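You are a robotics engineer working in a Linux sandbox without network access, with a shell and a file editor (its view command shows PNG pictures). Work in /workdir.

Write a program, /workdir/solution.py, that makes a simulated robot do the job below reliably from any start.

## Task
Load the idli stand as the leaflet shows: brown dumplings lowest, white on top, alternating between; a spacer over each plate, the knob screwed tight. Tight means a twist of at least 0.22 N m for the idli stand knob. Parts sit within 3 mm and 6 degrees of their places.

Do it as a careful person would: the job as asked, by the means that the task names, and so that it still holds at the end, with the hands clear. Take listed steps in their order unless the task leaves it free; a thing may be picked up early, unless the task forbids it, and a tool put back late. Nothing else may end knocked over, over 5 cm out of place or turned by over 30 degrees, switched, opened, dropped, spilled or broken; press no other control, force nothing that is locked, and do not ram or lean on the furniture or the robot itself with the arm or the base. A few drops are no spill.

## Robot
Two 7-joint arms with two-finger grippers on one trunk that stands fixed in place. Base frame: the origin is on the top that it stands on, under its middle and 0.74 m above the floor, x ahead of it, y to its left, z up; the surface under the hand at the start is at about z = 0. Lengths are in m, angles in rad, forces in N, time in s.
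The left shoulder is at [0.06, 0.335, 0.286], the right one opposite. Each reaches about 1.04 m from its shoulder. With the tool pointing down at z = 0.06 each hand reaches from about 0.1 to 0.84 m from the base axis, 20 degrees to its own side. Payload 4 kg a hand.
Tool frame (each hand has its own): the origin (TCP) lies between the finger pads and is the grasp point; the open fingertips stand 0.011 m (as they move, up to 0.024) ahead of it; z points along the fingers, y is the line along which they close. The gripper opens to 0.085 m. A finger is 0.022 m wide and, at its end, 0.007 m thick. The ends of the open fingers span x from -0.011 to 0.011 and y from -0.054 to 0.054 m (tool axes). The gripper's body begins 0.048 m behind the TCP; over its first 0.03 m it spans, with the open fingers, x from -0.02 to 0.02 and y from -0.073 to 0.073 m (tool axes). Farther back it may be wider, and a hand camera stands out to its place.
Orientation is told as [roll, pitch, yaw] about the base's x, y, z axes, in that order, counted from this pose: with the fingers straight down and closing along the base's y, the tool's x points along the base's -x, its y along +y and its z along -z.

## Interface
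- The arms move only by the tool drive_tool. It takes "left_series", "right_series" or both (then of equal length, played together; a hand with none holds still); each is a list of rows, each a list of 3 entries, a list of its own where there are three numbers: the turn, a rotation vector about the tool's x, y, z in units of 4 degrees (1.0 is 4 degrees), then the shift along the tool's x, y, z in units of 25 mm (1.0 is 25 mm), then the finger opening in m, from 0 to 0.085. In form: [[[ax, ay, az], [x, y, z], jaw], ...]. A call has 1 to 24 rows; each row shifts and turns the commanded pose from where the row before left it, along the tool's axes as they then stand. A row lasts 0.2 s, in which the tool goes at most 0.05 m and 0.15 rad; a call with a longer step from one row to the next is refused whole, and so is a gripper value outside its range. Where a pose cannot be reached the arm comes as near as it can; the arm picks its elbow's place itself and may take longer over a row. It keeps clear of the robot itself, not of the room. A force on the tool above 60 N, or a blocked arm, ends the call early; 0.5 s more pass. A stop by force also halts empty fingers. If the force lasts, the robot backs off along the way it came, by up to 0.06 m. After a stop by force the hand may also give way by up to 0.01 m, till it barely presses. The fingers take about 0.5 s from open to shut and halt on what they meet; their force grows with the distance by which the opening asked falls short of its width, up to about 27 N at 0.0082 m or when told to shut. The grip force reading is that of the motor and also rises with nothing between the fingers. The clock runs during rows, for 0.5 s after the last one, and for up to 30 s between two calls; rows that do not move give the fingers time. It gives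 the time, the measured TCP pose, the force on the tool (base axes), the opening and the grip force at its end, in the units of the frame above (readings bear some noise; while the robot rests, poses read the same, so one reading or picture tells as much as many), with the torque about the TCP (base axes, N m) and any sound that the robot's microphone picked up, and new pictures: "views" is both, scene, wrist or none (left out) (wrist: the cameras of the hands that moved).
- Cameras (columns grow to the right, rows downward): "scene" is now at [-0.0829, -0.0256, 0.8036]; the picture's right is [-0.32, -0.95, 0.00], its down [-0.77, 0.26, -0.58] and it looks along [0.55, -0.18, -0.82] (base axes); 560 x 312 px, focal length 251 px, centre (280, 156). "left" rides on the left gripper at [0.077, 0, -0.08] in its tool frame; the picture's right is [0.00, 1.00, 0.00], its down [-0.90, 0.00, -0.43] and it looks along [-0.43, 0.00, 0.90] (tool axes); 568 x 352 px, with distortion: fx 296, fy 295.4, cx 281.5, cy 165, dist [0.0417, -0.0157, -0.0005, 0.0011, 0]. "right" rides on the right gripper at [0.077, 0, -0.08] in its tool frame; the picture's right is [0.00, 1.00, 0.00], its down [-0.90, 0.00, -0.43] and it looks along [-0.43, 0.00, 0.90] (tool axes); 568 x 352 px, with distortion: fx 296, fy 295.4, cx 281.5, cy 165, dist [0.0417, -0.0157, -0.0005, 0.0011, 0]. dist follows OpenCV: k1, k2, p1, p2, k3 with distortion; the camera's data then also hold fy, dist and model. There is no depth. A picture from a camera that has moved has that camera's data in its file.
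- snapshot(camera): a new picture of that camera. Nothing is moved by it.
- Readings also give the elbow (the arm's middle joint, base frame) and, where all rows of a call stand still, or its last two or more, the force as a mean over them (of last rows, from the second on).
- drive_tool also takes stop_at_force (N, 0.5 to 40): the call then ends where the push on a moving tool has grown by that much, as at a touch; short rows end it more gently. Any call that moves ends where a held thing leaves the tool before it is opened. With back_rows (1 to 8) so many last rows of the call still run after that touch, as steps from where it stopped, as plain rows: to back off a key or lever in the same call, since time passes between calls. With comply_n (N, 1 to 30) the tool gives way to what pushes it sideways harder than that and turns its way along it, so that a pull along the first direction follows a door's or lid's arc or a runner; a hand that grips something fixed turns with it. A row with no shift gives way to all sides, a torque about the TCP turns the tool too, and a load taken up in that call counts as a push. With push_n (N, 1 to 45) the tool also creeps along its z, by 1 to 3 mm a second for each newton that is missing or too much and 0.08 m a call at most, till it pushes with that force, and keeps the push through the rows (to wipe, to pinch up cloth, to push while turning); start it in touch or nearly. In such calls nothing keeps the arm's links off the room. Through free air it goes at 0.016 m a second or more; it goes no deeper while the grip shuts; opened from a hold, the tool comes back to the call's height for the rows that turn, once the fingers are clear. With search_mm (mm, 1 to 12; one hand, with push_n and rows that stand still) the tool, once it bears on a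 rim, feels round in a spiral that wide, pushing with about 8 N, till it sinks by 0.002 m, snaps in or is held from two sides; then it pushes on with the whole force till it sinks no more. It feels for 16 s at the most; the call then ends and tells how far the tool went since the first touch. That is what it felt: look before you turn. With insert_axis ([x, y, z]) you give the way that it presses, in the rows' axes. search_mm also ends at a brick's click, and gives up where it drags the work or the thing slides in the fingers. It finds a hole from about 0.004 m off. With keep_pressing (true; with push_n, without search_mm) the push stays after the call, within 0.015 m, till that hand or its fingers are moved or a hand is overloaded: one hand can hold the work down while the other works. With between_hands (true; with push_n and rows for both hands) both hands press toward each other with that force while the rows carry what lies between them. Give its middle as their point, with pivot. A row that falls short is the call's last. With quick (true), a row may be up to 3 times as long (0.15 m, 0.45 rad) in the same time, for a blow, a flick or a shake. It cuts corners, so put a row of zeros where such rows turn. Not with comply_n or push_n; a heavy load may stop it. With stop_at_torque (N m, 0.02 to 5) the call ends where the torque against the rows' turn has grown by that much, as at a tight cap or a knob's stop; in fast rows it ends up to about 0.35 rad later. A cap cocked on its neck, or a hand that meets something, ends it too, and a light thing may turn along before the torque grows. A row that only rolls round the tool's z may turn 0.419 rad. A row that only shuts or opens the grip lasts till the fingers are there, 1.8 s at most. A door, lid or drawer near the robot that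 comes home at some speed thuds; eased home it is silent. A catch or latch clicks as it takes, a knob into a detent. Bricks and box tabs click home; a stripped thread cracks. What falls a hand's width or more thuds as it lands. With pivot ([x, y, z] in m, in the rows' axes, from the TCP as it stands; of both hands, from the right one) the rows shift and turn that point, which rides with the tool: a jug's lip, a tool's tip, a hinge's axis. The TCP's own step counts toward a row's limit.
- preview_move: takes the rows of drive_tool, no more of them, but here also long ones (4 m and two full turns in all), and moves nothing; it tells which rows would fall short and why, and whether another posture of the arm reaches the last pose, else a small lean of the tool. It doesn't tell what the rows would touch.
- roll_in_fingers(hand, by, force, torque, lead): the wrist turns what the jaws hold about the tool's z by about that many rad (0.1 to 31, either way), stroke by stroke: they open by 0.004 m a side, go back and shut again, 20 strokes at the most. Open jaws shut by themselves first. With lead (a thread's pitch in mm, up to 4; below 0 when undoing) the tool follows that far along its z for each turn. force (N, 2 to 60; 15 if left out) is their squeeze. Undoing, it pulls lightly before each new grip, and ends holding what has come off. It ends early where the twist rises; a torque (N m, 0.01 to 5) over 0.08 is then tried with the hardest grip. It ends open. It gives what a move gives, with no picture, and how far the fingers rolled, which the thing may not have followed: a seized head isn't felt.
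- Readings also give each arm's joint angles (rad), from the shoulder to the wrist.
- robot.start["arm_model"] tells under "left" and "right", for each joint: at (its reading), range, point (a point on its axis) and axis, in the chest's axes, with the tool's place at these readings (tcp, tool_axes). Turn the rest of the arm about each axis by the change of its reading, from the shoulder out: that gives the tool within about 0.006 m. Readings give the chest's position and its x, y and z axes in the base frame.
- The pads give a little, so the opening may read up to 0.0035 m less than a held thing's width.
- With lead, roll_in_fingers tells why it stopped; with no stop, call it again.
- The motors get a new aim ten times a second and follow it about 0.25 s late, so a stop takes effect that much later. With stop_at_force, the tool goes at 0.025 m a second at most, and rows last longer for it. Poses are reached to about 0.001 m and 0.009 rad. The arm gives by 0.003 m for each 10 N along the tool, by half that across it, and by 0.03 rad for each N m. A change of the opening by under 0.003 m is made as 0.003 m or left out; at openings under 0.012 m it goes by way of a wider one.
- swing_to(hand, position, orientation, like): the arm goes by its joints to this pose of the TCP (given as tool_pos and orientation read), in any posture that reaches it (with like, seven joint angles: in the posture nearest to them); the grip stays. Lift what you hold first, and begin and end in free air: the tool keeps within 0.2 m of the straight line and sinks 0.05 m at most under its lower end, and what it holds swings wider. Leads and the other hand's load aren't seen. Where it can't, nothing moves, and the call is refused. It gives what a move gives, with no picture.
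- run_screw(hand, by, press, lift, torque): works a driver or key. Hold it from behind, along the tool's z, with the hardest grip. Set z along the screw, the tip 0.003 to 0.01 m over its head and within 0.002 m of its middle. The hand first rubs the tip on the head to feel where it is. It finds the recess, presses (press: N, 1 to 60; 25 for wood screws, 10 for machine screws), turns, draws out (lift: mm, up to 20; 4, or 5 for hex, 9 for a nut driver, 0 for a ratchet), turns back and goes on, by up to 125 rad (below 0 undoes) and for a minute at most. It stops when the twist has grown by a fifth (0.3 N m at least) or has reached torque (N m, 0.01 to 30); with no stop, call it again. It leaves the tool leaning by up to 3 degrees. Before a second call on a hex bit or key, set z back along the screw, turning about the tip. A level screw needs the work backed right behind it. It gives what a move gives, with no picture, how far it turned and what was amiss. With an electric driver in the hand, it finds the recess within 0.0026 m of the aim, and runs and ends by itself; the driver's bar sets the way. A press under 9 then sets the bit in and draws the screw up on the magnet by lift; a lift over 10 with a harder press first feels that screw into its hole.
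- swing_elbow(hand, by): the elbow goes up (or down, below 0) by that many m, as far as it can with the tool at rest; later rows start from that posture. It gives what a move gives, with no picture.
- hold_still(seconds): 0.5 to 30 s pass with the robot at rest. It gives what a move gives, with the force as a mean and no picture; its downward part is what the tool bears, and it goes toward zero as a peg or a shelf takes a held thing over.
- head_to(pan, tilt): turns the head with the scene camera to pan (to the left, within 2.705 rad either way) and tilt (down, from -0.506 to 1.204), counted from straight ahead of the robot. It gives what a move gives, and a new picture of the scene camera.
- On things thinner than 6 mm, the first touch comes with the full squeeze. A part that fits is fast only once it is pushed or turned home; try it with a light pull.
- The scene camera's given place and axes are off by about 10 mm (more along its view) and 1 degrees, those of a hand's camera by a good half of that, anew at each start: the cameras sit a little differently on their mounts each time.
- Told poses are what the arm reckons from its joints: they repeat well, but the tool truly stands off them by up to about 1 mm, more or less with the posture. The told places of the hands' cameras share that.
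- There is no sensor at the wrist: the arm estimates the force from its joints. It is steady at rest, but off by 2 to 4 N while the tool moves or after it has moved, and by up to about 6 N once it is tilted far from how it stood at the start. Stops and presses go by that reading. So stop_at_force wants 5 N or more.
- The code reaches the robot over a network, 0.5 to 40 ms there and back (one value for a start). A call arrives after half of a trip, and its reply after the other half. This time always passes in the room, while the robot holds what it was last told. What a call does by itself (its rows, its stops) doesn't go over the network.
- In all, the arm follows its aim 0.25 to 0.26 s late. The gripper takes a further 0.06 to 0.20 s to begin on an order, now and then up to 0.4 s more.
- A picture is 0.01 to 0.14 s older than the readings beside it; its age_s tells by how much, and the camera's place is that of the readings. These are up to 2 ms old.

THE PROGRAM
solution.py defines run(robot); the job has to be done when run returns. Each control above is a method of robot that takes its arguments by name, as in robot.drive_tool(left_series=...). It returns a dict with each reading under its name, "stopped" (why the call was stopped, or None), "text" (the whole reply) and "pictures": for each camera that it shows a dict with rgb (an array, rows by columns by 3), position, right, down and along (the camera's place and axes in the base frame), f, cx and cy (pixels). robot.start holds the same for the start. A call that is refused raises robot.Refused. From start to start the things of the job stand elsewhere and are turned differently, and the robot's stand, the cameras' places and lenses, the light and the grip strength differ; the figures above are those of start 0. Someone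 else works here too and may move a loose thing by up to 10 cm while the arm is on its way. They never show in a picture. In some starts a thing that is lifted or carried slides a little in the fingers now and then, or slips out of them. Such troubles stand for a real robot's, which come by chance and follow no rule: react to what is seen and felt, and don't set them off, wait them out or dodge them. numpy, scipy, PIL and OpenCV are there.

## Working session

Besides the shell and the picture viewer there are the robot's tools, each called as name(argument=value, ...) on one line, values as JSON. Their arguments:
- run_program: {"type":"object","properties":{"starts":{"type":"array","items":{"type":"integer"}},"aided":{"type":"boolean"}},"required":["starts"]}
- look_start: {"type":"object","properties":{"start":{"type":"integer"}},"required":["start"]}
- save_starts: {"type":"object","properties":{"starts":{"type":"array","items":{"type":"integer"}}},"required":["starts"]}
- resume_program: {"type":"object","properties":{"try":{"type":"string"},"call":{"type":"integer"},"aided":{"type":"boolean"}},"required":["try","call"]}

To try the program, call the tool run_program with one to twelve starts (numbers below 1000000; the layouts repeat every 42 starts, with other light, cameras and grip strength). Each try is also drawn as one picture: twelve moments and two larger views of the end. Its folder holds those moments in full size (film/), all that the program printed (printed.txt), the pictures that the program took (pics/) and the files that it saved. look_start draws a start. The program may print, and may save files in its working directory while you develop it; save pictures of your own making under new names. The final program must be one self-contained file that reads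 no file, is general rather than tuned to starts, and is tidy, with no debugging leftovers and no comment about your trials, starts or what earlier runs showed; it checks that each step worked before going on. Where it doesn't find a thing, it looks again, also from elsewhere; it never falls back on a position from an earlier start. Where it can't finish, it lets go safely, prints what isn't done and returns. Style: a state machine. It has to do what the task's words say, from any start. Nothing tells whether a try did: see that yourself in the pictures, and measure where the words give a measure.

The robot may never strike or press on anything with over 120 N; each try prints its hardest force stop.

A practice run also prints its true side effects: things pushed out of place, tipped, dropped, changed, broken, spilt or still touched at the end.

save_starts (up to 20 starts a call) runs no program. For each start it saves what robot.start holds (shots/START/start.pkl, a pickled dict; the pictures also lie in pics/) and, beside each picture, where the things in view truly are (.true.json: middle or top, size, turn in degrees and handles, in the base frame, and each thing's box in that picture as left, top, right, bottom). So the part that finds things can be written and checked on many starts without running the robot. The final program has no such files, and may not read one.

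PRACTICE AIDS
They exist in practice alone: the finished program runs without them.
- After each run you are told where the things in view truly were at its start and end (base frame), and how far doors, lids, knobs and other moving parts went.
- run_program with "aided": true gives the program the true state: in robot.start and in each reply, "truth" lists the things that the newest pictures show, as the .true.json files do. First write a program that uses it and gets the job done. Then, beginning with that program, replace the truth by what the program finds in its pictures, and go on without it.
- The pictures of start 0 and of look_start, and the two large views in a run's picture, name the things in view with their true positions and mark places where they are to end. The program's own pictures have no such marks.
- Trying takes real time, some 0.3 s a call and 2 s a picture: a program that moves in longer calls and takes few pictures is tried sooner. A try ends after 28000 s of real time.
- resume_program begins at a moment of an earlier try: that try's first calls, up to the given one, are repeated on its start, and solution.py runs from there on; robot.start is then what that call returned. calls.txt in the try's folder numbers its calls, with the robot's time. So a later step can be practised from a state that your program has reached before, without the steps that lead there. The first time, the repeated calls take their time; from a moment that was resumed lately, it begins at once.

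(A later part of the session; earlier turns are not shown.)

```bash
cd /workdir; cat src/f_things.py src/f_when_seen.py
```

```text
# ---------------------------------------------------------------- the parts

PLATE_FACE, HUB_TOP, HUB_RADIUS, BORE_RADIUS = 0.012, 0.026, 0.011, 0.0045
WELL_CIRCLE, WELL_FLOOR = 0.046, 0.002
COLLAR_TOP, ROD_TOP, ROD_RADIUS, TIER = 0.022, 0.163, 0.004, 0.044
ROD_SHOULDER = 0.152        # above it the rod is a thinner thread
STEAM_HOLES = np.vstack([ring(0.052, PLATE_FACE, 4), ring(0.064, PLATE_FACE, 4, 6 * DEG),
                         ring(0.064, PLATE_FACE, 4, -6 * DEG)])


@dataclass(frozen=True)
class Kind:
    """A kind of part: its shape and how it is held."""
    name: str
    profile: tuple          # (radius, height) points of its outline, from the base up
    rough: float            # how far the true outline strays from that
    width: float            # between the fingers when held
    clear: float            # the opening with which the fingers go round it
    bite: float             # how far above its base the fingers end
    leans: tuple            # leans of the tool in degrees, the best first

    @property
    def radius(self):
        return max(r for r, _ in self.profile)

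    @property
    def waist(self):
        """The height at which it is widest."""
        return float(np.mean([z for r, z in self.profile if r == self.radius]))

    @property
    def height(self):
        return self.profile[-1][1]


DUMPLING = dict(profile=((0.011, 0), (0.0160, 0.005), (0.0178, 0.012), (0.0158, 0.019), (0.009, 0.027), (0.001, 0.033)),
                rough=0.0007, width=0.035, clear=0.048, bite=0.0125, leans=(0, 10, -10, 20, -20, 30, -30, 40))
PLATE = Kind("plate", ((0.066, 0), (0.082, PLATE_FACE - 0.001), (0.082, PLATE_FACE), (HUB_RADIUS, HUB_TOP)),
             0.0001, 0.022, 0.044, 0.0147, (40, 47, 34, 54, 61))
SPACER = Kind("spacer", ((0.011, 0), (0.011, 0.018)), 0.0001, 0.022, 0.042, 0.003, (40, 47, 34, 54, 61, 20, 0, -20))
KNOB = Kind("knob", ((0.0105, 0), (0.018, 0.014), (0.018, 0.025), (0.016, 0.027)),
            0.0005, 0.0355, 0.054, 0.008, (0, 20, -20, 40, -35, 55))
BROWN = Kind("brown dumpling", **DUMPLING)
WHITE = Kind("white dumpling", **DUMPLING)
STAND = Kind("stand", ((0.062, 0), (0.062, 0.003), (HUB_RADIUS, COLLAR_TOP)), 0.0001, 0.008, 0.040, 0.130, (47, 54, 61))
DUMPLINGS = (BROWN, WHITE)


@dataclass(eq=False)
class Thing:
    """One part: the middle of its base and its own axes. A plate's x axis points to steam holes."""
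    kind: Kind
    at: np.ndarray
    axes: np.ndarray = field(default_factory=lambda: np.eye(3))

    @property
    def yaw(self):
        return bearing((0, 0), self.axes[:, 0])

    @property
    def tilt(self):
        return float(np.arccos(np.clip(self.axes[2, 2], -1, 1)))

    @property
    def middle(self):
        return self.place(self.kind.waist * UP)

    def place(self, points):
        """Points of the part's own frame, in the frame that the part is given in."""
        return self.at + points @ self.axes.T

    def moved(self, motion):
        """The part after a shift (first three numbers) and a turn about its middle (last three)."""
        spin = rotation(motion[3:])
        return Thing(self.kind, self.middle + motion[:3] + spin @ (self.at - self.middle), spin @ self.axes)

    def seen_from(self, position, axes):
        return Thing(self.kind, (self.at - position) @ axes, axes.T @ self.axes)

    def carried_to(self, position, axes):
        return Thing(self.kind, position + axes @ self.at, axes @ self.axes)

    def skin(self, count=72):
        """Points on its surface, in its own frame."""
        return np.vstack([ring(radius, z, count) for radius, z in self.kind.profile])

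    def posts(self):
        """Upright cylinders (x, y, radius, top) that hold it."""
        x, y, z = self.at
        if self.kind is PLATE:
            return [(x, y, PLATE.radius, z + PLATE_FACE), (x, y, HUB_RADIUS, z + HUB_TOP)]
        if self.kind is STAND:
            return [(x, y, STAND.radius, 0.008), (x, y, 0.035, 0.016), (x, y, HUB_RADIUS, COLLAR_TOP),
                    (x, y, ROD_RADIUS, ROD_TOP)]
        points = self.place(self.skin(12))
        return [(*self.middle[:2], np.hypot(*(points - self.middle)[:, :2].T).max(), points[:, 2].max())]

    def balls(self):
        """Balls that hold it, for when it is carried."""
        if self.kind is PLATE:
            rim = np.vstack([ring(0.071, 0.008, 16), ring(0.035, 0.008, 6)])
            return np.c_[self.place(rim), np.full(len(rim), 0.012)]
        if self.kind is STAND:
            return np.c_[self.place(ring(0.052, 0.010, 12)), np.full(12, 0.010)]
        return np.array([[*self.middle, self.kind.radius + 0.002]])


def well_of(plate, index):
    return plate.place(ring(WELL_CIRCLE, WELL_FLOOR, 4, 45 * DEG)[index])


def grip_offset(kind, heading, lean):
    """From the middle of a part's base to the TCP, with the pads' lowest corner on the part's axis."""
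    axes = tool_axes(heading, lean)
    tip = fingertip(kind.width)
    corner = -0.011 * np.clip(lean / (35 * DEG), -1, 1)
    offset = -axes[..., 0] * corner - axes[..., 2] * tip
    offset[..., 2] = kind.bite + tip * np.cos(lean) + 0.011 * abs(np.sin(lean))
    return offset


# ---------------------------------------------------------------- finding parts in pictures

def freedom(shifts=(), spins=(), axes=np.eye(3)):
    """The ways a part may differ from a guess: likely shifts along and turns about the given axes."""
    rows = [np.r_[size * axis, 0, 0, 0] for size, axis in zip(shifts, axes.T) if size]
    return np.array(rows + [np.r_[0, 0, 0, size * axis] for size, axis in zip(spins, axes.T) if size])


STANDING = freedom((0.02, 0.02), (0, 0, 0.2))
STACKED = freedom((0.02, 0.02, 0.002), (0.02, 0.02, 0.2))


@dataclass
class Sighting:
    """A part as fitted to one picture."""
    thing: Thing
    shown: float            # the share of its outline that the picture shows
    support: float          # the share of that which lies on an edge
    holes: dict             # of a plate: the pixels of the steam holes that were found
    inside: dict            # its colour
    outside: dict           # the colour round it

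    def contrast(self, name):
        return self.inside[name] - self.outside[name]


def outline(view, thing, count=48):
    """Points of a part (in its own frame) on its outline in a picture, and the outward normals there."""
    points, normals = thing.skin(), ring(1, 0, count)[:, :2]
    return points[(view.project(thing.place(points)) @ normals.T).argmax(0)], normals


def nearest_edges(view, pixels, normals, reach, shade=None):
    """The likeliest colour edge along each normal: how far out it lies, and how strong it is.

    With `shade`, an image of the view, the edges are those at which it falls off outward.
    """
    steps = np.arange(-np.ceil(reach) - 1, np.ceil(reach) + 1.1, 0.5)
    lines = pixels[:, None] + normals[:, None] * steps[:, None]
    aside = normals[:, None, ::-1] * (1, -1)
    values = sum(view.sample(view.colour if shade is None else shade, lines + side * aside) for side in (-1, 0, 1)) / 3
    slope = -np.gradient(values, 0.5, axis=1)
    if shade is None:
        slope = np.linalg.norm(slope, axis=-1) / (values[..., 0].mean(1)[:, None] + 15)
    before, here, after = slope[:, :-2], slope[:, 1:-1], slope[:, 2:]
    peaks = np.where((here >= before) & (here > after) & view.shows(lines)[:, 1:-1], here, 0)
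    best = np.arange(len(pixels)), (peaks * np.exp(-(steps[1:-1] / reach) ** 2)).argmax(1)
    bend = np.minimum(before[best] + after[best] - 2 * here[best], -1e-6)
    return steps[1:-1][best[1]] + np.clip(0.25 * (before[best] - after[best]) / bend, -0.3, 0.3), peaks[best]


def steam_holes(view, plate, slack):
    """Looks for the pattern of holes on a plate's face; returns the turn that fits and the holes' pixels."""
    step = 0.0005
    face = level_grid((0, 0), 0.076, step, PLATE_FACE)
    pixels = view.project(plate.place(face))
    picture = view.sample(view.colour, pixels)
    blur = [cv2.GaussianBlur(picture, (0, 0), size / step) for size in (0.0009, 0.0022)]
    spot = (blur[0] - blur[1]) / (blur[1][..., :1] + 15)
    strength = np.hypot(np.minimum(spot[..., 0], 0), np.linalg.norm(spot[..., 1:], axis=-1))
    strength *= ndimage.minimum_filter(view.shows(pixels), 11)
    cells = np.argwhere((strength == ndimage.maximum_filter(strength, 7)) & (strength > 0.018))
    if len(cells) < 3:
        return 0.0, {}
    spots, scores = face[tuple(cells.T)], np.minimum(strength[tuple(cells.T)], 0.08)
    shifts = level_grid((0, 0), slack, 0.001).reshape(-1, 1, 3)
    turns = np.arange(-45, 45) * DEG
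    places = (STEAM_HOLES @ np.swapaxes(turn(2, turns), 1, 2))[:, None] + shifts
    distance, nearest = cKDTree(spots).query(places)
    matches = scores[nearest] * np.exp(-(distance / 0.0014) ** 2)
    best = np.unravel_index(matches.sum(-1).argmax(), matches.shape[:2])
    found = {}
    for index in np.flatnonzero(distance[best] < 0.0016):
        row, column = cells[nearest[best][index]]
        patch = np.s_[max(row - 4, 0):row + 5, max(column - 4, 0):column + 5]
        weights = np.maximum(strength[patch] - 0.5 * strength[row, column], 0)[..., None]
        found[index] = (pixels[patch] * weights).sum((0, 1)) / weights.sum()
    return turns[best[0]], found


def fit(view, guess, ways=STANDING, reach=0.004):
    """Moves a guess, in the given ways, until it lies on the part's edges and holes in a picture."""
    scale = view.scale_at(guess.middle)
    noise = np.hypot(0.5, guess.kind.rough * scale)
    shade = None
    if guess.kind in DUMPLINGS and ways is STANDING and guess.at[2] > COLLAR_TOP:   # not the well's rim
        shade = view.light if guess.kind is WHITE else view.redness + 0.02 * view.colour[..., 1]
    amounts, thing, holes = np.zeros(len(ways) + 1), guess, {}
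    rounds = [max(reach * scale, 3), max(reach * scale / 2, 3 * noise), 3 * noise]
    for number, span in enumerate(rounds):
        if guess.kind is PLATE and number:
            spin, holes = steam_holes(view, thing, 0.003 if number == 1 else 0.001)
            guess, thing = (Thing(PLATE, part.at, part.axes @ turn(2, spin)) for part in (guess, thing))
        points, normals = outline(view, thing)
        pixels = view.project(thing.place(points))
        shown = view.shows(pixels - 2 * normals) & view.shows(pixels + 2 * normals)
        if shown.sum() < 8:
            return None
        offsets, strength = nearest_edges(view, pixels, normals, span, shade)
        edges = (pixels * normals).sum(1) + offsets
        weights = shown * np.minimum(strength / 0.06, 1) / noise * (0.4 if len(holes) > 4 else 1)
        marks, targets = STEAM_HOLES[list(holes)], np.reshape(list(holes.values()), (-1, 2))

        def misses(amounts):
            part = guess.moved(amounts[:-1] @ ways)
            seen = view.project(part.place(np.vstack([points, marks])))
            off_edge = (seen[:len(points)] * normals).sum(1) + amounts[-1] * noise / 2 - edges
            return np.r_[weights * off_edge, (seen[len(points):] - targets).ravel() / 0.4, amounts]

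        amounts = least_squares(misses, amounts, loss="cauchy", f_scale=span / noise / 2, xtol=1e-3, ftol=1e-3).x
        thing = guess.moved(amounts[:-1] @ ways)
        left = np.abs(misses(amounts)[:len(points)]) / np.maximum(weights, 1e-6)
        support = ((left < max(span / 1.5, 2 * noise)) & (strength > 0.025))[shown].mean()
        if support < 0.4:
            return None
    middle = view.project(thing.middle)
    inner = np.vstack([middle + share * (pixels[shown] - middle) for share in (0.55, 0.75)])
    outer = (pixels + normals * (2.5 + 0.0015 * scale))[shown]
    inside, outside = ({name: float(np.median(view.sample(getattr(view, name), band)))
                        for name in ("light", "warmth", "redness", "yellowness")} for band in (inner, outer))
    return Sighting(thing, shown.mean(), support, holes, inside, outside)


def prominence(view, kind):
    """A picture in which this kind of part is bright against the table and the tray."""
    if kind is SPACER:
        return view.yellowness * (view.redness > -0.05)
    if kind is KNOB:
        return -0.5 * view.light - view.warmth
    if kind is WHITE:
        return view.light - 0.5 * view.warmth
    if kind is BROWN:
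        return 2 * (np.minimum(view.redness, 0.15) - view.yellowness)
    return 0.3 * view.light - view.warmth


def blobs(view, kind, z):
    """Pixels where a picture has a blob like this kind of part standing at height z, the likeliest first."""
    step = 0.004 if kind.radius > 0.05 else 0.0025
    grid = level_grid(view.onto([view.centre], z)[0], min(1.4 * (view.origin[2] - z), 0.5), step, z + kind.waist)
    pixels = view.project(grid)
    shown = view.shows(pixels).astype(np.float32)
    values = view.sample(prominence(view, kind), pixels) * shown
    radii = np.linalg.norm(level_grid((0, 0), step * np.ceil(1.2 * kind.radius / step + 3), step), axis=-1)
    means, enough = [], True
    for area in (radii < kind.radius, (radii > kind.radius + step) & (radii < 1.2 * kind.radius + 3 * step)):
        total, share = (cv2.filter2D(image, -1, area / area.sum(), borderType=cv2.BORDER_CONSTANT)
                        for image in (values, shown))
        means.append(total / np.maximum(share, 0.01))
        enough &= share > 0.4
    score = (means[0] - means[1]) * enough
    peaks = (score == ndimage.maximum_filter(score, int(2 * kind.radius / step))) & (score > 0.12)
    middles = pixels[peaks][np.argsort(-score[peaks])]
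    patches = middles[:, None] + ring(0.55 * kind.radius * view.focal[0] / (view.origin[2] - z), 0, 12)[:, :2]
    return [middle for middle, patch in zip(middles, patches) if has_colours(
        kind, *(np.median(view.sample(image, patch)) for image in (view.redness, view.yellowness)))][:9]


def has_colours(kind, redness, yellowness):
    if kind is SPACER:
        return redness > 0 and yellowness > 0.4
    if kind is BROWN:
        return redness > 0.16 and yellowness < 0.2
    return -0.15 < redness < 0.18 and abs(yellowness) < 0.35


def recognised(sighting):
    """Whether a fit has the outline and the colours of its kind, and stands out as that kind does."""
    if sighting is None:
        return False
    kind = sighting.thing.kind
    if kind is PLATE and len(sighting.holes) >= 6 and sighting.support > 0.5:
        return True
    lighter, warmer = sighting.contrast("light"), sighting.contrast("warmth")
    stands_out = {WHITE: lighter > 0.3, KNOB: lighter < 0.05 and lighter + warmer < -0.35,
                  PLATE: warmer < -0.12, STAND: warmer < -0.12}.get(kind, True)
    return (sighting.shown > 0.45 and sighting.support > 0.8 and stands_out
            and has_colours(kind, sighting.inside["redness"], sighting.inside["yellowness"]))


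def confirmed(sighting):
    """Whether a fit bears out a part that is known to be about there; glare may wash out its colours."""
    return recognised(sighting) or sighting is not None and sighting.shown > 0.45 and sighting.support > 0.85 and (
        abs(sighting.contrast("light")) + abs(sighting.contrast("warmth")) > 0.12)


def in_fingers(sighting):
    """Whether a fit shows the part that should be between the fingers."""
    if sighting is None or sighting.thing.kind is PLATE:
        return sighting is not None and len(sighting.holes) >= 3 and sighting.support > 0.6
    return sighting.support > 0.65 and has_colours(
        sighting.thing.kind, sighting.inside["redness"], sighting.inside["yellowness"])


def in_place(sighting, goal):
    """Whether a fit shows the part at or near its goal on the stand, where steel is all round it."""
    if sighting is None or abs(sighting.thing.at[2] - goal.at[2]) > 0.005:
        return False
    if goal.kind in (PLATE, STAND):
        unmoved = gap(sighting.thing.at, goal.at) < 0.004 and sighting.shown > 0.22 and sighting.support > 0.9
        return unmoved or recognised(sighting) and (goal.kind is STAND or len(sighting.holes) >= 3)
    return (sighting.support > 0.65 and (goal.kind is not WHITE or sighting.contrast("light") > 0.15)
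            and has_colours(goal.kind, sighting.inside["redness"], sighting.inside["yellowness"]))


def spot(view, kind, floor):
    """The parts of one kind in a picture; floor(point) is the height that a part there stands on."""
    found = []
    for pixel in blobs(view, kind, floor(None)):
        z = floor(view.onto([pixel], floor(None) + kind.waist)[0])
        sighting = fit(view, Thing(kind, at_height(view.onto([pixel], z + kind.waist)[0], z)), reach=0.005)
        if recognised(sighting) and all(gap(sighting.thing.at, other.thing.at) > kind.radius for other in found):
            found.append(sighting)
    return found


def find_near(view, guess, ways, accept, others=()):
    """Fits a part at its expected place; failing that, where its like shows nearby, away from the others."""
    sighting = fit(view, guess, ways, reach=0.007)
    if accept(sighting):
        return sighting
    places = [s.thing.at for s in spot(view, guess.kind, lambda _: guess.at[2]) if gap(s.thing.at, guess.at) < 0.15]
    for place in sorted(places, key=lambda place: gap(place, guess.at)):
        sighting = fit(view, Thing(guess.kind, place, guess.axes), ways)
        if accept(sighting) and all(gap(place, other.at) > 0.04 for other in others):
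            return sighting
    return None


def calibrate(views, sightings):
    """A hand camera's mount, and the scatter in pixels, from its pictures of one plate at rest.

    The holes of one picture share the arm's error, so their mean counts for less than their pattern.
    """
    ways = freedom((0.01, 0.01, 0.0005), (0, 0, 0.1))
    spread = np.repeat([0.01, 0.005], 3)
    plate = sightings[0].thing

    def pixel_misses(amounts):
        part = plate.moved(amounts[6:] @ ways)
        for view, sighting in zip(views, sightings):
            view.remount(amounts[:6] * spread)
            yield view.project(part.place(STEAM_HOLES[list(sighting.holes)])) - list(sighting.holes.values())

    def misses(amounts):
        return np.concatenate([amounts] + [np.r_[off.mean(0) / 0.6, (off - off.mean(0)).ravel() / 0.2]
                                           for off in pixel_misses(amounts)])

    amounts = least_squares(misses, np.zeros(6 + len(ways)), loss="soft_l1", f_scale=2.0).x
    return amounts[:6] * spread, np.percentile(np.abs(np.vstack(list(pixel_misses(amounts)))), 80)
```

```bash
cd /workdir; cat src/g_plan.py src/h_world.py
```

```text
# ---------------------------------------------------------------- obstacles and planning

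class Obstacles:
    """The table's top, upright cylinders, convex solids and balls."""

    def __init__(self):
        self.posts, self.solids, self.balls = [], [], []

    def add_solid(self, patch, faces, margin):
        """A convex solid from (outward normal, point on the face) pairs in a patch's frame."""
        normals = np.array([np.divide(n, np.linalg.norm(n)) for n, _ in faces]) @ turn(2, patch.heading).T
        points = patch.world([point for _, point in faces])
        self.solids.append((normals, (normals * points).sum(1) + margin))

    def add_box(self, patch, top, margin, lean=0.0):
        """A box on a patch; its face on the -y side leans back by `lean` over its height."""
        x, y = patch.size / 2
        self.add_solid(patch, [((1, 0, 0), (x, 0, 0)), ((-1, 0, 0), (-x, 0, 0)), ((0, 1, 0), (0, y, 0)),
                               ((0, -top, lean), (0, -y, 0)), ((0, 0, 1), (0, 0, top))], margin)

    def clearance(self, balls, posts=()):
        """The least distance of any of the balls (..., n, 4) from the obstacles and further posts."""
        balls = np.asarray(balls, np.float32)
        x, y, z = balls[..., 0], balls[..., 1], balls[..., 2]
        least = z.copy()
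        for px, py, radius, top in np.array(self.posts + list(posts), np.float32).reshape(-1, 4):
            aside, above = np.hypot(x - px, y - py) - radius, z - top
            outside = np.hypot(np.maximum(aside, 0), np.maximum(above, 0))
            least = np.minimum(least, outside + np.minimum(np.maximum(aside, above), 0))
        for normals, offsets in self.solids:
            least = np.minimum(least, np.max([balls[..., :3] @ n - d for n, d in zip(normals, offsets)], 0))
        for bx, by, bz, radius in np.array(self.balls, np.float32).reshape(-1, 4):
            least = np.minimum(least, np.sqrt((x - bx) ** 2 + (y - by) ** 2 + (z - bz) ** 2) - radius)
        return np.nan_to_num((least - balls[..., 3]).min(-1), nan=-1.0)


def own_column(arm):
    """The arm's fixed lower part, which its hand has to keep off."""
    return [(*arm.shoulder[:2], 0.060, 0.20), (*arm.shoulder[:2], 0.066, arm.shoulder[2] + 0.06)]


def arm_clearance(arm, obstacles, joints, hand):
    position, axes, elbow, wrist = arm.forward(joints)
    return np.minimum(obstacles.clearance(arm.link_balls(elbow, wrist)),
                      obstacles.clearance(carried(hand, position, axes), own_column(arm)))


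@dataclass
class Postures:
    """For each of some tool paths and each wrist branch, the best way for an arm to follow it."""
    cost: np.ndarray        # (paths, 2); inf where there is none
    joints: np.ndarray      # (paths, 2, 7) at the last point of the path


def postures(arm, obstacles, points, axes, hand, room=0.002):
    """Rates straight tool paths, given as points (paths, n, 3) with fixed tool axes (paths, 3, 3)."""
    twists, flips = np.array([0, 0.35, -0.35, 0.7, -0.7, 1.1, -1.1]), np.array([1, -1])
    joints = arm.inverse(points[:, None, None], axes[:, None, None, None],
                         twists[:, None], flips[:, None, None])
    slack = arm.slack(joints).min(-1)
    with np.errstate(invalid="ignore"):
        jump = np.abs(np.diff(joints, axis=-2)).max((-1, -2), initial=0)
        fine = (slack > 0.1) & (jump < 0.8)
    cost = np.full(fine.shape, np.inf)
    paths = np.flatnonzero(fine.any((1, 2)))
    if len(paths):
        spare = np.full(len(points), -1.0)
        spare[paths] = obstacles.clearance(carried(hand, points[paths], axes[paths, None]),
                                           own_column(arm)).min(-1)
        fine &= (spare > room)[:, None, None]
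        path, _, twist = np.nonzero(fine)
        good = joints[fine]
        links = obstacles.clearance(arm.link_balls(*arm.forward(good)[2:])).min(-1, initial=1)

        def short(value, enough):
            return np.maximum(0, 1 - value / enough) ** 2

        cost[fine] = np.where(links < 0.005, np.inf, (
            3 * short(slack[fine], 0.5) + 3 * short(good[..., 3].min(-1), 0.8)
            + 2 * short(np.abs(good[..., 5]).min(-1), 0.45) + 3 * short(spare[path], 0.015)
            + 2 * short(links, 0.06) + 0.4 * twists[twist] ** 2 + 0.5 * jump[fine]))
    best = cost.argmin(-1)[..., None]
    return Postures(np.take_along_axis(cost, best, -1)[..., 0],
                    np.take_along_axis(joints[..., -1, :], best[..., None], -2)[..., 0, :])


def travel_cost(a, b):
    """A measure for the swing between two sets of joint angles."""
    return np.sqrt((((a - b) * [1.5, 1.5, 1.2, 1.0, 0.7, 0.7, 0.4]) ** 2).sum(-1))


def joint_line(a, b, step=0.035):
    return np.linspace(a, b, 2 + int(travel_cost(a, b) / step))


def route(arm, obstacles, start, goal, hand, upright=None):
    """Joint angles to swing through from start to goal, or None.

    With `upright`, a direction in the tool frame, that direction is kept pointing roughly up.
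    """
    ends = arm_clearance(arm, obstacles, np.array([start, goal]), hand)

    def passable(joints, tilt):
        need = np.minimum(0.022, np.minimum(ends[0] - 0.002 + 0.04 * travel_cost(joints, start),
                                            ends[1] - 0.002 + 0.04 * travel_cost(joints, goal)))
        fine = arm_clearance(arm, obstacles, joints, hand) > need
        return fine if upright is None else fine & ((arm.forward(joints)[1] @ upright)[:, 2] > np.cos(tilt))

    def raised(joints):
        position, axes = arm.forward(joints)[:2]
        inward = np.r_[(arm.shoulder - position)[:2], 0]
        shifts = np.array([rise * UP + share * inward for rise in (0.06, 0.13, 0.22) for share in (0, 0.2, -0.2)])
        return arm.inverse(position + shifts, axes, joints[2] * arm.sign[2], np.sign(joints[5]))

    random = np.random.default_rng(0)
    for tilt, count, spread in ((20 * DEG, 150, 0.25), (45 * DEG, 300, 0.5), (np.pi, 500, 0.9)):
        between = start + random.random((count, 1)) * (goal - start) + random.normal(0, spread, (count, 7))
        nodes = np.vstack([raised(start), raised(goal), between])
        nodes = nodes[arm.slack(nodes) > 0.1]
        nodes = np.vstack([start, goal, nodes[passable(nodes, tilt)][:70]])
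        lengths = travel_cost(nodes[:, None], nodes[None]) + 0.3
        checked = set()
        for _ in range(250):
            distance, before = dijkstra(lengths, indices=1, return_predecessors=True)
            if not np.isfinite(distance[0]):
                break
            path = [0]
            while path[-1] != 1:
                path.append(before[path[-1]])
            for a, b in zip(path, path[1:]):
                if (a, b) not in checked and not passable(joint_line(nodes[a], nodes[b])[1:], tilt).all():
                    lengths[a, b] = lengths[b, a] = np.inf
                    break
                checked.add((a, b))
            else:
                return [stop for a, b in zip(path, path[1:]) for stop in short_swings(arm, nodes[a], nodes[b])]
    return None


def short_swings(arm, a, b):
    """Splits a swing until the tool stays close to the straight line in each part."""
    path = arm.forward(np.linspace(a, b, 11))[0]
    stray = np.linalg.norm(path - np.linspace(path[0], path[-1], 11), axis=1).max()
    sag = min(path[0, 2], path[-1, 2]) - path[:, 2].min()
    if stray < 0.11 and sag < 0.03 and np.abs(a - b).max() < 2.6:
        return [b]
    return short_swings(arm, a, (a + b) / 2) + short_swings(arm, (a + b) / 2, b)


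# ---------------------------------------------------------------- what stands where

HEADINGS = np.arange(36) * 10 * DEG
TRUNK = [(0.0, 0.0, 0.065, 0.03), (0.0, 0.0, 0.060, 0.72), (0.03, 0.0, 0.045, 0.35)]
HEAD = [(-0.05, 0.0, 0.80, 0.13)]
CAMERA = np.array([0.077, 0.0, -0.08])
BETWEEN_FINGERS = turn(1, -21 * DEG) @ UP       # lines of sight in the tool frame
PAST_LOAD = [turn(1, -9 * DEG) @ turn(0, side * 30 * DEG) @ UP for side in (-1, 1)]
SUPPLY = {PLATE: 3, SPACER: 3, KNOB: 1, BROWN: 6, WHITE: 6}


def opposite(side):
    return SIDES[1 - SIDES.index(side)]


@dataclass
class Transfer:
    """One way to take a part and put it somewhere else."""
    cost: float
    side: str
    lean: float
    part: Thing
    goal: Thing
    pick_heading: float
    pick_joints: np.ndarray
    place_joints: np.ndarray


class World:
    """The program's picture of the table, and the planning that rests on it."""

    def __init__(self, arms):
        self.arms = arms
        self.table = self.leaflet = self.tray = self.stand = None
        self.loose = []         # parts that lie about
        self.stack = []         # parts that are on the stand
        self.parked = {}        # side: joint angles at which that arm waits

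    def things(self):
        return self.loose + self.stack + ([self.stand] if self.stand else [])

    def top(self):
        """The highest plate on the stand, or the bare stand."""
        return ([self.stand] + [part for part in self.stack if part.kind is PLATE])[-1]

    def lacking(self, kind):
        return SUPPLY[kind] - sum(part.kind is kind for part in self.loose + self.stack)

    def on_stand(self, part):
        return part.kind is not STAND and part.at[2] > 0.015

    def floor(self, point):
        """The height of what a loose part would stand on at a point."""
        return TRAY_FLOOR if point is not None and self.tray and self.tray.inset(point) > 0 else 0.0

    # ------------------------------------------------------------ keeping up to date

    def follow_stand(self, view, new_plate=None, slack=0.0):
        """Finds the stand, its top plate or one just put on; the stack follows a shift of more than `slack`."""
        top = new_plate or self.top()
        if top is None:
            sighting = next((s for s in spot(view, STAND, lambda _: 0.0) if self.table.inset(s.thing.at) > 0), None)
            self.stand = sighting and sighting.thing
            return sighting
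        sighting = find_near(view, top, STACKED if top.kind is PLATE else STANDING, lambda s: in_place(s, top),
                             [part for part in self.loose if part.kind is PLATE and not self.on_stand(part)])
        if sighting is None:
            return None
        if gap(sighting.thing.at, top.at) >= (slack if view.trusted and sighting.shown > 0.5 else 0.012):
            spin = turn(2, sighting.thing.yaw - top.yaw if sighting.holes and not new_plate else 0.0)
            old, new = at_height(top.at, 0), at_height(sighting.thing.at, 0)
            for part in self.stack + [self.stand]:
                part.at, part.axes = new + spin @ (part.at - old), spin @ part.axes
        return sighting

    def observe(self, view):
        """Brings everything up to date with a picture taken by an empty hand."""
        x, y = self.leaflet.size / 2 + 0.004
        view.cover(self.leaflet.world([(a, b, z) for a in np.linspace(-x, x, 9) for b, z in (
            (-y, 0), (y, 0), (LEAFLET_LEAN / 2 - y, LEAFLET_HEIGHT / 2), (LEAFLET_LEAN - y, LEAFLET_HEIGHT))]))
        sighting = self.follow_stand(view)
        if self.stand:
            cover_rod(view, self.stand)
            if sighting and self.top().kind is PLATE:
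                self.find_strays(view)
            for part in self.stack + [self.stand]:
                view.cover(part.place(part.skin(24)))
        for part in [part for part in self.loose if not self.on_stand(part) and view.shows(view.project(part.middle))]:
            sighting = fit(view, part, reach=0.005 if view.trusted else 0.012)
            if not confirmed(sighting):
                if plainly_shows(view, part):
                    self.loose.remove(part)
            elif view.trusted and sighting.shown > 0.55:
                part.at, part.axes = sighting.thing.at, sighting.thing.axes
        for kind, count in SUPPLY.items():
            if sum(part.kind is kind for part in self.stack) < count:
                self.loose += [s.thing for s in spot(view, kind, self.floor) if self.is_new(s.thing)]

    def is_new(self, part):
        """Whether a part that was seen is none of the known ones, and lies where a part can lie."""
        return (self.table.inset(part.at) > 0 and gap(part.at, (0, 0)) > 0.085
                and all(gap(part.at, other.at) > (0.024 if other.kind is part.kind else 0.012) for other in self.loose))

    def find_strays(self, view):
        """Notes the dumplings that have fallen onto the top plate, into a well or beside one."""
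        top = self.top()
        for kind in DUMPLINGS:
            if self.lacking(kind) > 0:
                wells = [Thing(kind, well_of(top, index)) for index in range(4)]
                sightings = [s for well in wells for s in [fit(view, well, reach=0.006)]
                             if in_place(s, well) and s.shown > 0.6 and s.support > 0.8]
                for sighting in sightings + spot(view, kind, lambda _: wells[0].at[2]):
                    part = sighting.thing
                    if gap(part.at, top.at) < PLATE.radius and self.is_new(part) and all(
                            gap(part.at, other.at) > 0.02 or other.at[2] < top.at[2] for other in self.stack):
                        self.loose.append(part)

    # ------------------------------------------------------------ obstacles

    def obstacles(self, other_arm=None, without=()):
        """Everything but the given things; `other_arm` is the (side, joints) of the resting arm."""
        found = Obstacles()
        found.posts += TRUNK
        found.balls += HEAD
        shoulders = self.table.local([arm.shoulder for arm in self.arms.values()])
        for normal, edge in (((0, 1, 0), self.table.size[1] / 2 - 0.01), ((1, 0, 0), self.table.size[0] / 2 + 0.02),
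                             ((-1, 0, 0), self.table.size[0] / 2 + 0.02)):
            wall = np.multiply(normal, max(edge, (shoulders @ normal).max() + 0.11))
            found.add_solid(self.table, [(np.negative(normal), wall)], 0.0)
        found.add_box(self.leaflet, LEAFLET_HEIGHT, 0.006 if self.stand else 0.025, LEAFLET_LEAN)
        if self.stand is None:
            found.add_box(self.table, ROD_TOP, 0.0)
        if self.tray:
            found.add_box(self.tray, TRAY_FLOOR, 0.0)
            for axis in (0, 1):
                for sign in (-1, 1):
                    size, middle = self.tray.size.copy(), np.zeros(3)
                    size[axis], middle[axis] = 0.008, sign * (size[axis] / 2 - 0.004)
                    found.add_box(Patch(self.tray.world(middle), self.tray.heading, size), TRAY_RIM, 0.0)
        for thing in self.things():
            if thing not in without:
                found.posts += thing.posts()
        if other_arm:
            arm = self.arms[other_arm[0]]
            found.posts += own_column(arm)
            position, axes, elbow, wrist = arm.forward(other_arm[1])
            coarse = np.array([(0.01, 0, z, 0.085) for z in (-0.04, -0.11, -0.18, -0.25)])
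            found.balls += list(np.vstack([arm.link_balls(elbow, wrist), carried(coarse, position, axes)])
                                + [0, 0, 0, 0.02])
        return found

    def around(self, side, without=()):
        """The obstacles for one arm while the other one is parked."""
        other = opposite(side)
        return self.obstacles((other, self.parked[other]), without)

    def choose_parking(self):
        """Folds each arm high over its base, turned as far outward as the walls allow."""
        obstacles = self.obstacles()
        for side, arm in self.arms.items():
            outward = np.sign(arm.shoulder[1]) * np.arange(-0.3, 1.21, 0.1)
            joints = np.array([(pan, lift, 0, 1.55 - lift, 0, 1.6, 0)
                               for pan in outward for lift in (-0.15, 0.05, -0.35)]) * arm.sign
            room = arm_clearance(arm, obstacles, joints, hand_balls(0.085))
            away = joints[:, 0] * arm.sign[0] * np.sign(arm.shoulder[1])
            self.parked[side] = joints[np.argmax(np.minimum(room, 0.08) + 0.02 * away - 0.01 * joints[:, 1])]

    def free_spots(self, part):
        """Places on the table with room round them for this part, the nearest first."""
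        points = level_grid(part.at, 0.48, 0.03).reshape(-1, 3)
        radius = part.kind.radius + 0.05
        obstacles = self.obstacles(without=[part])
        obstacles.posts += [post for arm in self.arms.values() for post in own_column(arm)]
        obstacles.posts.append((*self.stand.at[:2], PLATE.radius + 0.06, ROD_TOP))
        rims = points[:, None] + np.vstack([ring(radius - 0.01, 0.012, 16), ring(radius / 2, 0.012, 8)])
        free = obstacles.clearance(np.concatenate([rims, np.full(rims.shape[:2] + (1,), 0.01)], -1)) > 0
        points = points[free & (self.table.inset(points) > radius + 0.03)]
        return points[np.argsort(np.linalg.norm(points - part.at, axis=1))]

    # ------------------------------------------------------------ planning

    def viewpoints(self, side, point, distance, leans, sight=BETWEEN_FINGERS, balls=None):
        """(cost, joints) of the postures from which a hand's camera has a point on a given line of sight."""
        options, obstacles = [], self.around(side)
        for lean in np.multiply(leans, DEG):
            axes = tool_axes(HEADINGS, lean)
            positions = point - axes @ (CAMERA + distance * sight)
            rated = postures(self.arms[side], obstacles, positions[:, None], axes,
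                             hand_balls(0.085) if balls is None else balls, room=0.025)
            slant = np.arccos(np.clip(-UP @ axes[0] @ sight, -1, 1))
            options += [(cost + 2 * slant, joints) for cost, joints
                        in zip(rated.cost.ravel(), rated.joints.reshape(-1, 7)) if np.isfinite(cost)]
        return options

    def hover(self, part):
        """How far above its place a part is brought before it goes straight down."""
        return max(ROD_TOP + 0.025 - part.at[2], 0.07) if self.on_stand(part) else 0.09

    def approaches(self, side, part, lean, headings, obstacles):
        """Rates the straight ways down to the grip on a part."""
        grips = part.at + grip_offset(part.kind, headings, lean)
        rises = np.linspace(0, self.hover(part), 5)[:, None] * UP
        return postures(self.arms[side], obstacles, grips[:, None] + rises, tool_axes(headings, lean),
                        hand_balls(part.kind.clear))

    def keyed(self, goal):
        """Whether it matters how the part is turned at this goal."""
        return goal.kind is PLATE and self.on_stand(goal) and goal.at[2] > COLLAR_TOP + TIER / 2

    def can_build_at(self, point, ease=4.0):
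        """Whether a hand could stand plumb over a stand at this point, to screw the knob on."""
        knob = Thing(KNOB, at_height(point, ROD_TOP))
        free = all(gap(point, part.at) > STAND.radius + part.kind.radius + 0.004 for part in self.loose)
        return (free and self.tray.inset(point) < -STAND.radius - 0.006 or gap(point, self.stand.at) < 0.001) and min(
            self.approaches(side, knob, 0.0, HEADINGS[::3], self.around(side, [self.stand])).cost.min()
            for side in SIDES) < ease

    def stays_in_reach(self, part):
        """Whether a part could still be taken with all plates on the stand."""
        if gap(part.at, self.stand.at) > 0.17:
            return True
        for side in SIDES:
            obstacles = self.around(side, [part])
            obstacles.posts.append((*self.stand.at[:2], PLATE.radius, ROD_TOP - 0.015))
            for lean in np.multiply(part.kind.leans[:1 if part.kind is KNOB else 4], DEG):
                if self.approaches(side, part, lean, HEADINGS, obstacles).cost.min() < 3:
                    return True
        return False

    def transfers(self, part, goal, joints):
        """The ways to bring a part to a goal, the best first; `joints` is how the arms stand."""
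        options = []
        shift = goal.yaw - part.yaw if self.keyed(goal) else 0.0
        leans = (0,) if part.kind is KNOB and self.on_stand(goal) else part.kind.leans
        for side in SIDES:
            obstacles = self.around(side, [part])
            for rank, lean in enumerate(np.multiply(leans, DEG)):
                if options and 0.25 * rank > min(option.cost for option in options):
                    break
                pick = self.approaches(side, part, lean, HEADINGS, obstacles)
                if not np.isfinite(pick.cost).any():
                    continue
                place = self.approaches(side, goal, lean, HEADINGS + shift, obstacles)
                first, second = pick.joints.reshape(-1, 7), place.joints.reshape(-1, 7)
                total = (0.25 * rank + pick.cost.reshape(-1, 1) + place.cost.reshape(1, -1)
                         + 0.1 * travel_cost(first, joints[side])[:, None]
                         + 0.3 * travel_cost(first[:, None], second[None]))
                total = np.nan_to_num(total, nan=np.inf, posinf=np.inf)
                steps = np.arange(len(first)) // 2
                if self.keyed(goal):
                    total[(steps[:, None] - steps) % (len(HEADINGS) // 4) != 0] = np.inf
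                for i in np.argsort(total.min(1))[:3]:
                    j = total[i].argmin()
                    if np.isfinite(total[i, j]):
                        options.append(Transfer(total[i, j], side, lean, part, goal,
                                                HEADINGS[steps[i]], first[i], second[j]))
        return sorted(options, key=lambda option: option.cost)


def cover_rod(view, stand):
    view.cover(stand.place(np.vstack([ring(ROD_RADIUS + 0.001, z, 12) for z in (COLLAR_TOP, ROD_TOP)])))


def plainly_shows(view, part):
    """Whether a picture would have to show the part if it were there."""
    return (view.scale_at(part.middle) > 650 and (view.origin - part.middle) @ UP > gap(view.origin, part.at)
            and view.shows(view.project(part.place(1.15 * part.skin(12)))).mean() > (0.7 if part.kind is PLATE else 0.9))
```

```bash
cd /workdir; cat src/a_head.py src/d_view.py; grep -n "^def \|^class \|    def " src/b_arm.py src/e_room.py; cat dev/lk.py dev/lg.py dev/xb.py dev/ed.py
```

```text
"""Loads the idli stand: three plates, a spacer and four dumplings on each, then the knob.

Layers, from the bottom up: geometry, arm model, obstacles, cameras and detectors, motion,
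and the state machine (class Job) that works through the leaflet's steps.
Lengths are in metres and angles in radians, in the robot's base frame unless noted.
"""
from dataclasses import dataclass, field
from enum import Enum
from itertools import chain

import cv2
import numpy as np
from scipy import ndimage
from scipy.optimize import least_squares
from scipy.sparse.csgraph import dijkstra
from scipy.spatial import cKDTree
from scipy.spatial.transform import Rotation

SIDES = ("left", "right")
UP = np.array([0.0, 0.0, 1.0])
DEG = np.pi / 180


# ---------------------------------------------------------------- geometry

def wrap(angle, period=2 * np.pi):
    return (angle + period / 2) % period - period / 2


def flat(heading):
    """Level unit vector(s) with the given heading."""
    return np.stack([np.cos(heading), np.sin(heading), np.zeros_like(heading)], -1)


def at_height(point, z):
    return np.array([point[0], point[1], z], float)


def gap(a, b):
    """Level distance between two points."""
    return float(np.hypot(a[0] - b[0], a[1] - b[1]))


def bearing(start, end):
    return float(np.arctan2(end[1] - start[1], end[0] - start[0]))


def turn(axis, angle):
    """Rotation matrices about the x (0), y (1) or z (2) axis."""
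    angle = np.asarray(angle, float)
    i, j = (axis + 1) % 3, (axis + 2) % 3
    out = np.zeros(angle.shape + (3, 3))
    out[..., axis, axis] = 1
    out[..., i, i] = out[..., j, j] = np.cos(angle)
    out[..., j, i] = np.sin(angle)
    out[..., i, j] = -np.sin(angle)
    return out


def rotation(vector):
    return Rotation.from_rotvec(vector).as_matrix()


def rotation_vector(matrix):
    return Rotation.from_matrix(matrix).as_rotvec()


def tool_axes(heading, lean):
    """Fingers down, leaned toward the heading; a positive lean puts the camera on top."""
    return turn(2, heading) @ turn(1, np.pi - np.asarray(lean)) @ turn(2, np.pi)


def ring(radius, z, count, phase=0.0):
    return radius * flat(phase + np.arange(count) * 2 * np.pi / count) + z * UP


FINGERS_DOWN = np.diag([-1.0, 1.0, -1.0])


def axes_from_angles(angles):
    return Rotation.from_euler("xyz", angles).as_matrix() @ FINGERS_DOWN


def angles_from_axes(axes):
    return Rotation.from_matrix(axes @ FINGERS_DOWN).as_euler("xyz")


# ---------------------------------------------------------------- pictures

class View:
    """One picture with its camera. `mount` corrects the camera's told pose (turn, shift)."""

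    def __init__(self, picture, mount=None):
        self.picture = picture
        self.rgb = np.ascontiguousarray(picture["rgb"])
        self.size = np.array(self.rgb.shape[1::-1])
        self.focal = np.array([picture["f"], picture.get("fy") or picture["f"]], float)
        self.centre = np.array([picture["cx"], picture["cy"]], float)
        self.dist = np.zeros(5) if picture.get("dist") is None else np.array(picture["dist"], float)
        self.hidden = np.zeros(self.rgb.shape[:2], np.uint8)
        smooth = cv2.GaussianBlur(self.rgb.astype(np.float32), (0, 0), 0.7)
        self.colour = smooth @ np.array([(1 / 3, 1 / 3, 1 / 3), (1.2, -1.2, 0), (0, 0.8, -0.8)], np.float32).T
        red, green, blue = cv2.split(np.log(smooth + 6))
        self.light = (red + green + blue) / 3
        self.redness = red - green
        self.warmth = red - blue
        self.yellowness = 2 * green - red - blue
        self.trusted = mount is not None
        self.remount(mount if self.trusted else np.zeros(6))

    def remount(self, mount):
        told = np.array([self.picture[key] for key in ("right", "down", "along")], float).T
        self.axes = told @ rotation(mount[:3])
        self.origin = np.array(self.picture["position"], float) + told @ mount[3:]

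    def project(self, points):
        """Pixels of points (..., 3); far outside the picture for what the lens cannot see."""
        local = (np.asarray(points, float) - self.origin) @ self.axes
        depth = np.maximum(local[..., 2], 1e-4)
        x, y = local[..., 0] / depth, local[..., 1] / depth
        k1, k2, p1, p2, k3 = self.dist
        r2 = np.minimum(x * x + y * y, 2.0)
        scale = 1 + r2 * (k1 + r2 * (k2 + r2 * k3))
        xc, yc = np.clip(x, -2, 2), np.clip(y, -2, 2)
        u = x * scale + 2 * p1 * xc * yc + p2 * (r2 + 2 * xc * xc)
        v = y * scale + 2 * p2 * xc * yc + p1 * (r2 + 2 * yc * yc)
        return np.clip(np.stack([u, v], -1) * self.focal + self.centre, -3e3, 3e3)

    def rays(self, pixels):
        matrix = np.array([[self.focal[0], 0, self.centre[0]], [0, self.focal[1], self.centre[1]], [0, 0, 1]])
        ideal = cv2.undistortPoints(np.array(pixels, float).reshape(-1, 1, 2), matrix, self.dist)[:, 0]
        return np.c_[ideal, np.ones(len(ideal))] @ self.axes.T

    def onto(self, pixels, z):
        """Where these pixels' rays meet the level plane at height z."""
        rays = self.rays(pixels)
        return self.origin + rays * ((z - self.origin[2]) / np.minimum(rays[:, 2], -1e-3))[:, None]

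    def scale_at(self, point):
        """Pixels per metre at a point."""
        return self.focal[0] / max(float((point - self.origin) @ self.axes[:, 2]), 1e-3)

    def sample(self, image, pixels):
        """Interpolated values of an image of this view at pixels (..., 2)."""
        pixels = np.asarray(pixels, np.float32)
        grid = pixels.reshape(-1, pixels.shape[-2] if pixels.ndim > 1 else 1, 2)
        values = cv2.remap(image, grid, None, cv2.INTER_LINEAR, borderMode=cv2.BORDER_REPLICATE)
        return values.reshape(pixels.shape[:-1] + image.shape[2:])

    def shows(self, pixels):
        """Which pixels are inside the picture and not covered by the robot."""
        inside = ((pixels >= 1) & (pixels <= self.size - 2)).all(-1)
        return inside & (self.sample(self.hidden, pixels) == 0)

    def cover(self, points):
        """Marks what a convex body with these corners covers."""
        ahead = points[(points - self.origin) @ self.axes[:, 2] > 0.01]
        if len(ahead) > 2:
            cv2.fillConvexPoly(self.hidden, cv2.convexHull(self.project(ahead).round().astype(np.int32)), 255)

    def hide(self, balls):
        """Marks what these balls cover."""
        for ball in balls:
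            sight = ball[:3] - self.origin
            distance = np.linalg.norm(sight)
            if distance > 1.2 * ball[3] and sight @ self.axes[:, 2] > 0.2 * distance:
                across = np.linalg.svd(sight[None])[2][1:]
                self.cover(ball[:3] + ring(ball[3], 0, 16)[:, :2] @ across)

src/b_arm.py:4:def fingertip(opening):
src/b_arm.py:9:def hand_balls(opening):
src/b_arm.py:31:def carried(balls, position, axes):
src/b_arm.py:37:class Arm:
src/b_arm.py:40:    def __init__(self, start, side):
src/b_arm.py:59:    def forward(self, joints):
src/b_arm.py:72:    def inverse(self, position, axes, twist, flip):
src/b_arm.py:94:    def slack(self, joints):
src/b_arm.py:99:    def link_balls(self, elbow, wrist):
src/b_arm.py:107:    def balls(self, joints, hand):
src/e_room.py:10:class Patch:
src/e_room.py:16:    def local(self, points):
src/e_room.py:19:    def world(self, points):
src/e_room.py:22:    def inset(self, points):
src/e_room.py:27:def level_grid(centre, half, step, z=0.0):
src/e_room.py:33:def vote(views, measure, points):
src/e_room.py:44:def best_patch(score, grid, size, headings):
src/e_room.py:60:def woodiness(view):
src/e_room.py:65:def leafiness(view):
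src/e_room.py:70:def find_table(views):
src/e_room.py:75:def find_leaflet(views, table):
src/e_room.py:96:def refine_leaflet(views, leaflet):
src/e_room.py:118:def find_tray(views, around, half, step):
import pickle, sys, glob
sys.path.insert(0,'/workdir/dev')
from core import *
from mont import mont
np.set_printoptions(precision=1,suppress=True,linewidth=200)
KINDS={k.name:k for k in (PLATE,SPACER,KNOB,BROWN,WHITE,STAND)}
TK={'idli stand foot':STAND,'idli plate':PLATE,'brass spacer':SPACER,'ragi dumpling':BROWN,'rice dumpling':WHITE}
def mm(v): return (np.asarray(v)*1e3).round(1)
def looks(run):
    if isinstance(run,str): return pickle.load(open(glob.glob(f"/workdir/runs/{run}*/looks.pkl")[0],"rb"))
    return pickle.load(open(glob.glob(f'/workdir/runs/{run:03d}_*/looks.pkl')[0],'rb'))
def view(l):
    v=View(dict(l['pic'],rgb=cv2.imdecode(l['pic']['rgb'],-1)),l['mount']); v.hidden=cv2.imdecode(l['hidden'],-1); return v
def things(l): return [Thing(KINDS[n],a,x) for n,a,x,s in l['things']]
def held(l): return l['load'] and Thing(KINDS[l['load'][0]],*l['load'][1:]).carried_to(*l['pose'])
def truth(l):
    out=[]
    for t in l['truth'] or []:
        if t['name'] in TK:
            k=TK[t['name']]; th=Thing(k,at_height(t['centre'],0 if k is STAND else t['centre'][2]-k.height/2),turn(2,np.radians(t['yaw']))); th.raw=t; out.append(th)
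    return out
def draw(v,ths,scale=2,col=(255,0,0),img=None,dim=True):
    if img is None:
        img=v.rgb.copy()
        if dim: img[v.hidden>0]=(img[v.hidden>0]*0.75).astype(np.uint8)
        img=cv2.resize(img,None,fx=scale,fy=scale,interpolation=cv2.INTER_CUBIC)
    for t in ths:
        if t is None: continue
        p,n=outline(v,t)
        for q in (v.project(t.place(p))+0.5)*scale-0.5: cv2.circle(img,tuple(np.round(q).astype(int).tolist()),1,col,-1)
        if t.kind is PLATE:
            for q in (v.project(t.place(STEAM_HOLES))+0.5)*scale-0.5: cv2.circle(img,tuple(np.round(q).astype(int).tolist()),5,col,1)
    return img
def show(ls,idx,out='/workdir/dev/m1.png',cols=2,scale=1.4,marks=True):
    ims=[]
    for i in idx:
        l=ls[i]; v=view(l)
        im=draw(v,(things(l)+[held(l)]) if marks else [],scale,dim=marks)
        cv2.putText(im,f"{i} {l['state']} #{l['done']}",(5,18),0,0.6,(0,0,255),2); ims.append(im)
    while len(ims)%cols: ims.append(np.zeros_like(ims[0]))
    cv2.imwrite(out,np.vstack([np.hstack(ims[i:i+cols]) for i in range(0,len(ims),cols)])[...,::-1])
def desc(s):
    return s and f"{s.thing.kind.name} at {mm(s.thing.at)} yaw {s.thing.yaw/DEG:.1f} tilt {s.thing.tilt/DEG:.1f} shown {s.shown:.2f} sup {s.support:.2f} holes {len(s.holes)} in {[round(x,2) for x in s.inside.values()]} dl {s.contrast('light'):.2f} dw {s.contrast('warmth'):.2f}"
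if __name__=='__main__':
    ls=looks(int(sys.argv[1]) if sys.argv[1].isdigit() else sys.argv[1]); idx=[int(a) for a in sys.argv[2:] if a.isdigit()]
    show(ls,idx,cols=min(len(idx),2 if len(idx)<5 else 3),scale=1.4 if len(idx)<5 else 1,marks='raw' not in sys.argv)
import sys,glob,re
# lg.py RUNDIRPREFIX [before] [from] [to]
f=glob.glob(f'/workdir/runs/{sys.argv[1]}*/log.txt')[0]; n=int(sys.argv[2]) if len(sys.argv)>2 else 2
lo=int(sys.argv[3]) if len(sys.argv)>3 else 0; hi=int(sys.argv[4]) if len(sys.argv)>4 else 10**9
L=[l.rstrip() for l in open(f) if not l.startswith('recover')]
keep=set(); call=0; calls=[]
for i,l in enumerate(L):
    m=re.search(r'^\w+ \[(\d+)\]|\* (\d+)',l)
    if m: call=int(m.group(1) or m.group(2))
    calls.append(call)
    if 'TROUBLE' in l or n>50: keep|=set(range(max(i-n,0) if n<50 else i,i+1))
last=-1
for i in sorted(keep):
    if not lo<=calls[i]<=hi: continue
    l=L[i].replace('drive_tool stopped in ','').replace('the force on the tool changed by as much as','force').replace('the held thing left the tool; the commanded','LEFT').replace(' hand)',')').replace(' dumpling','').replace('tilt0/0','')
    l=re.sub(r' +',' ',re.sub(r' t\d+ r\d+','',l)).replace('looks ','L')
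    if i!=last+1: print('..')
    print(l[:170]); last=i
_KINDS={'idli stand foot':STAND,'idli plate':PLATE,'brass spacer':SPACER,'ragi dumpling':BROWN,'rice dumpling':WHITE}
def _thing(t):
    k=_KINDS[t['name']]; th=Thing(k,at_height(t['centre'],0 if k is STAND else t['centre'][2]-k.height/2),turn(2,np.radians(t['yaw']))); th.raw=t; return th
def mm(v): return (np.asarray(v)*1e3).round(1)
def truth_of(robot):
    return [_thing(t) for t in robot.snapshot(camera='scene')['truth'] if t['name'] in _KINDS]
def setup(robot):
    np.set_printoptions(precision=1,suppress=True,linewidth=200)
    job=Job(robot); job.survey(); W=job.world
    T=truth_of(robot); W.loose=[t for t in T if t.kind is not STAND]+[p for p in W.loose if all(gap(p.at,t.at)>0.03 for t in T)]
    W.stand=next((t for t in T if t.kind is STAND),W.stand)
    return job,W
def over(job,part,side,leans=(0,10,-10,20)):
    W=job.world
    for lean in np.multiply(leans,DEG):
        r=W.approaches(side,part,lean,HEADINGS,W.around(side,[part]))
        c=np.nan_to_num(r.cost+0.2*travel_cost(r.joints,job.rig.hands[side].joints),nan=np.inf)
        if c.min()<6:
            i,k=np.unravel_index(c.argmin(),c.shape); job.travel(side,r.joints[i,k]); return part.at+grip_offset(part.kind,HEADINGS[i],lean)
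def sub(path, old, new):
    path='/workdir/src/'+path if '/' not in path else path
    s=open(path).read(); assert s.count(old)==1,(path,old,s.count(old)); open(path,'w').write(s.replace(old,new))
def between(path, first, last, new):
    path='/workdir/src/'+path if '/' not in path else path
    s=open(path).read(); assert s.count(first)==1,(first,s.count(first)); a=s.index(first); b=s.index(last,a) if last else len(s)
    open(path,'w').write(s[:a]+new+s[b:])
A,B,D,E,T,F,G,W,K,J='a_head.py b_arm.py d_view.py e_room.py f_things.py f_when_seen.py g_plan.py h_world.py k_rig.py m_job.py'.split()
```

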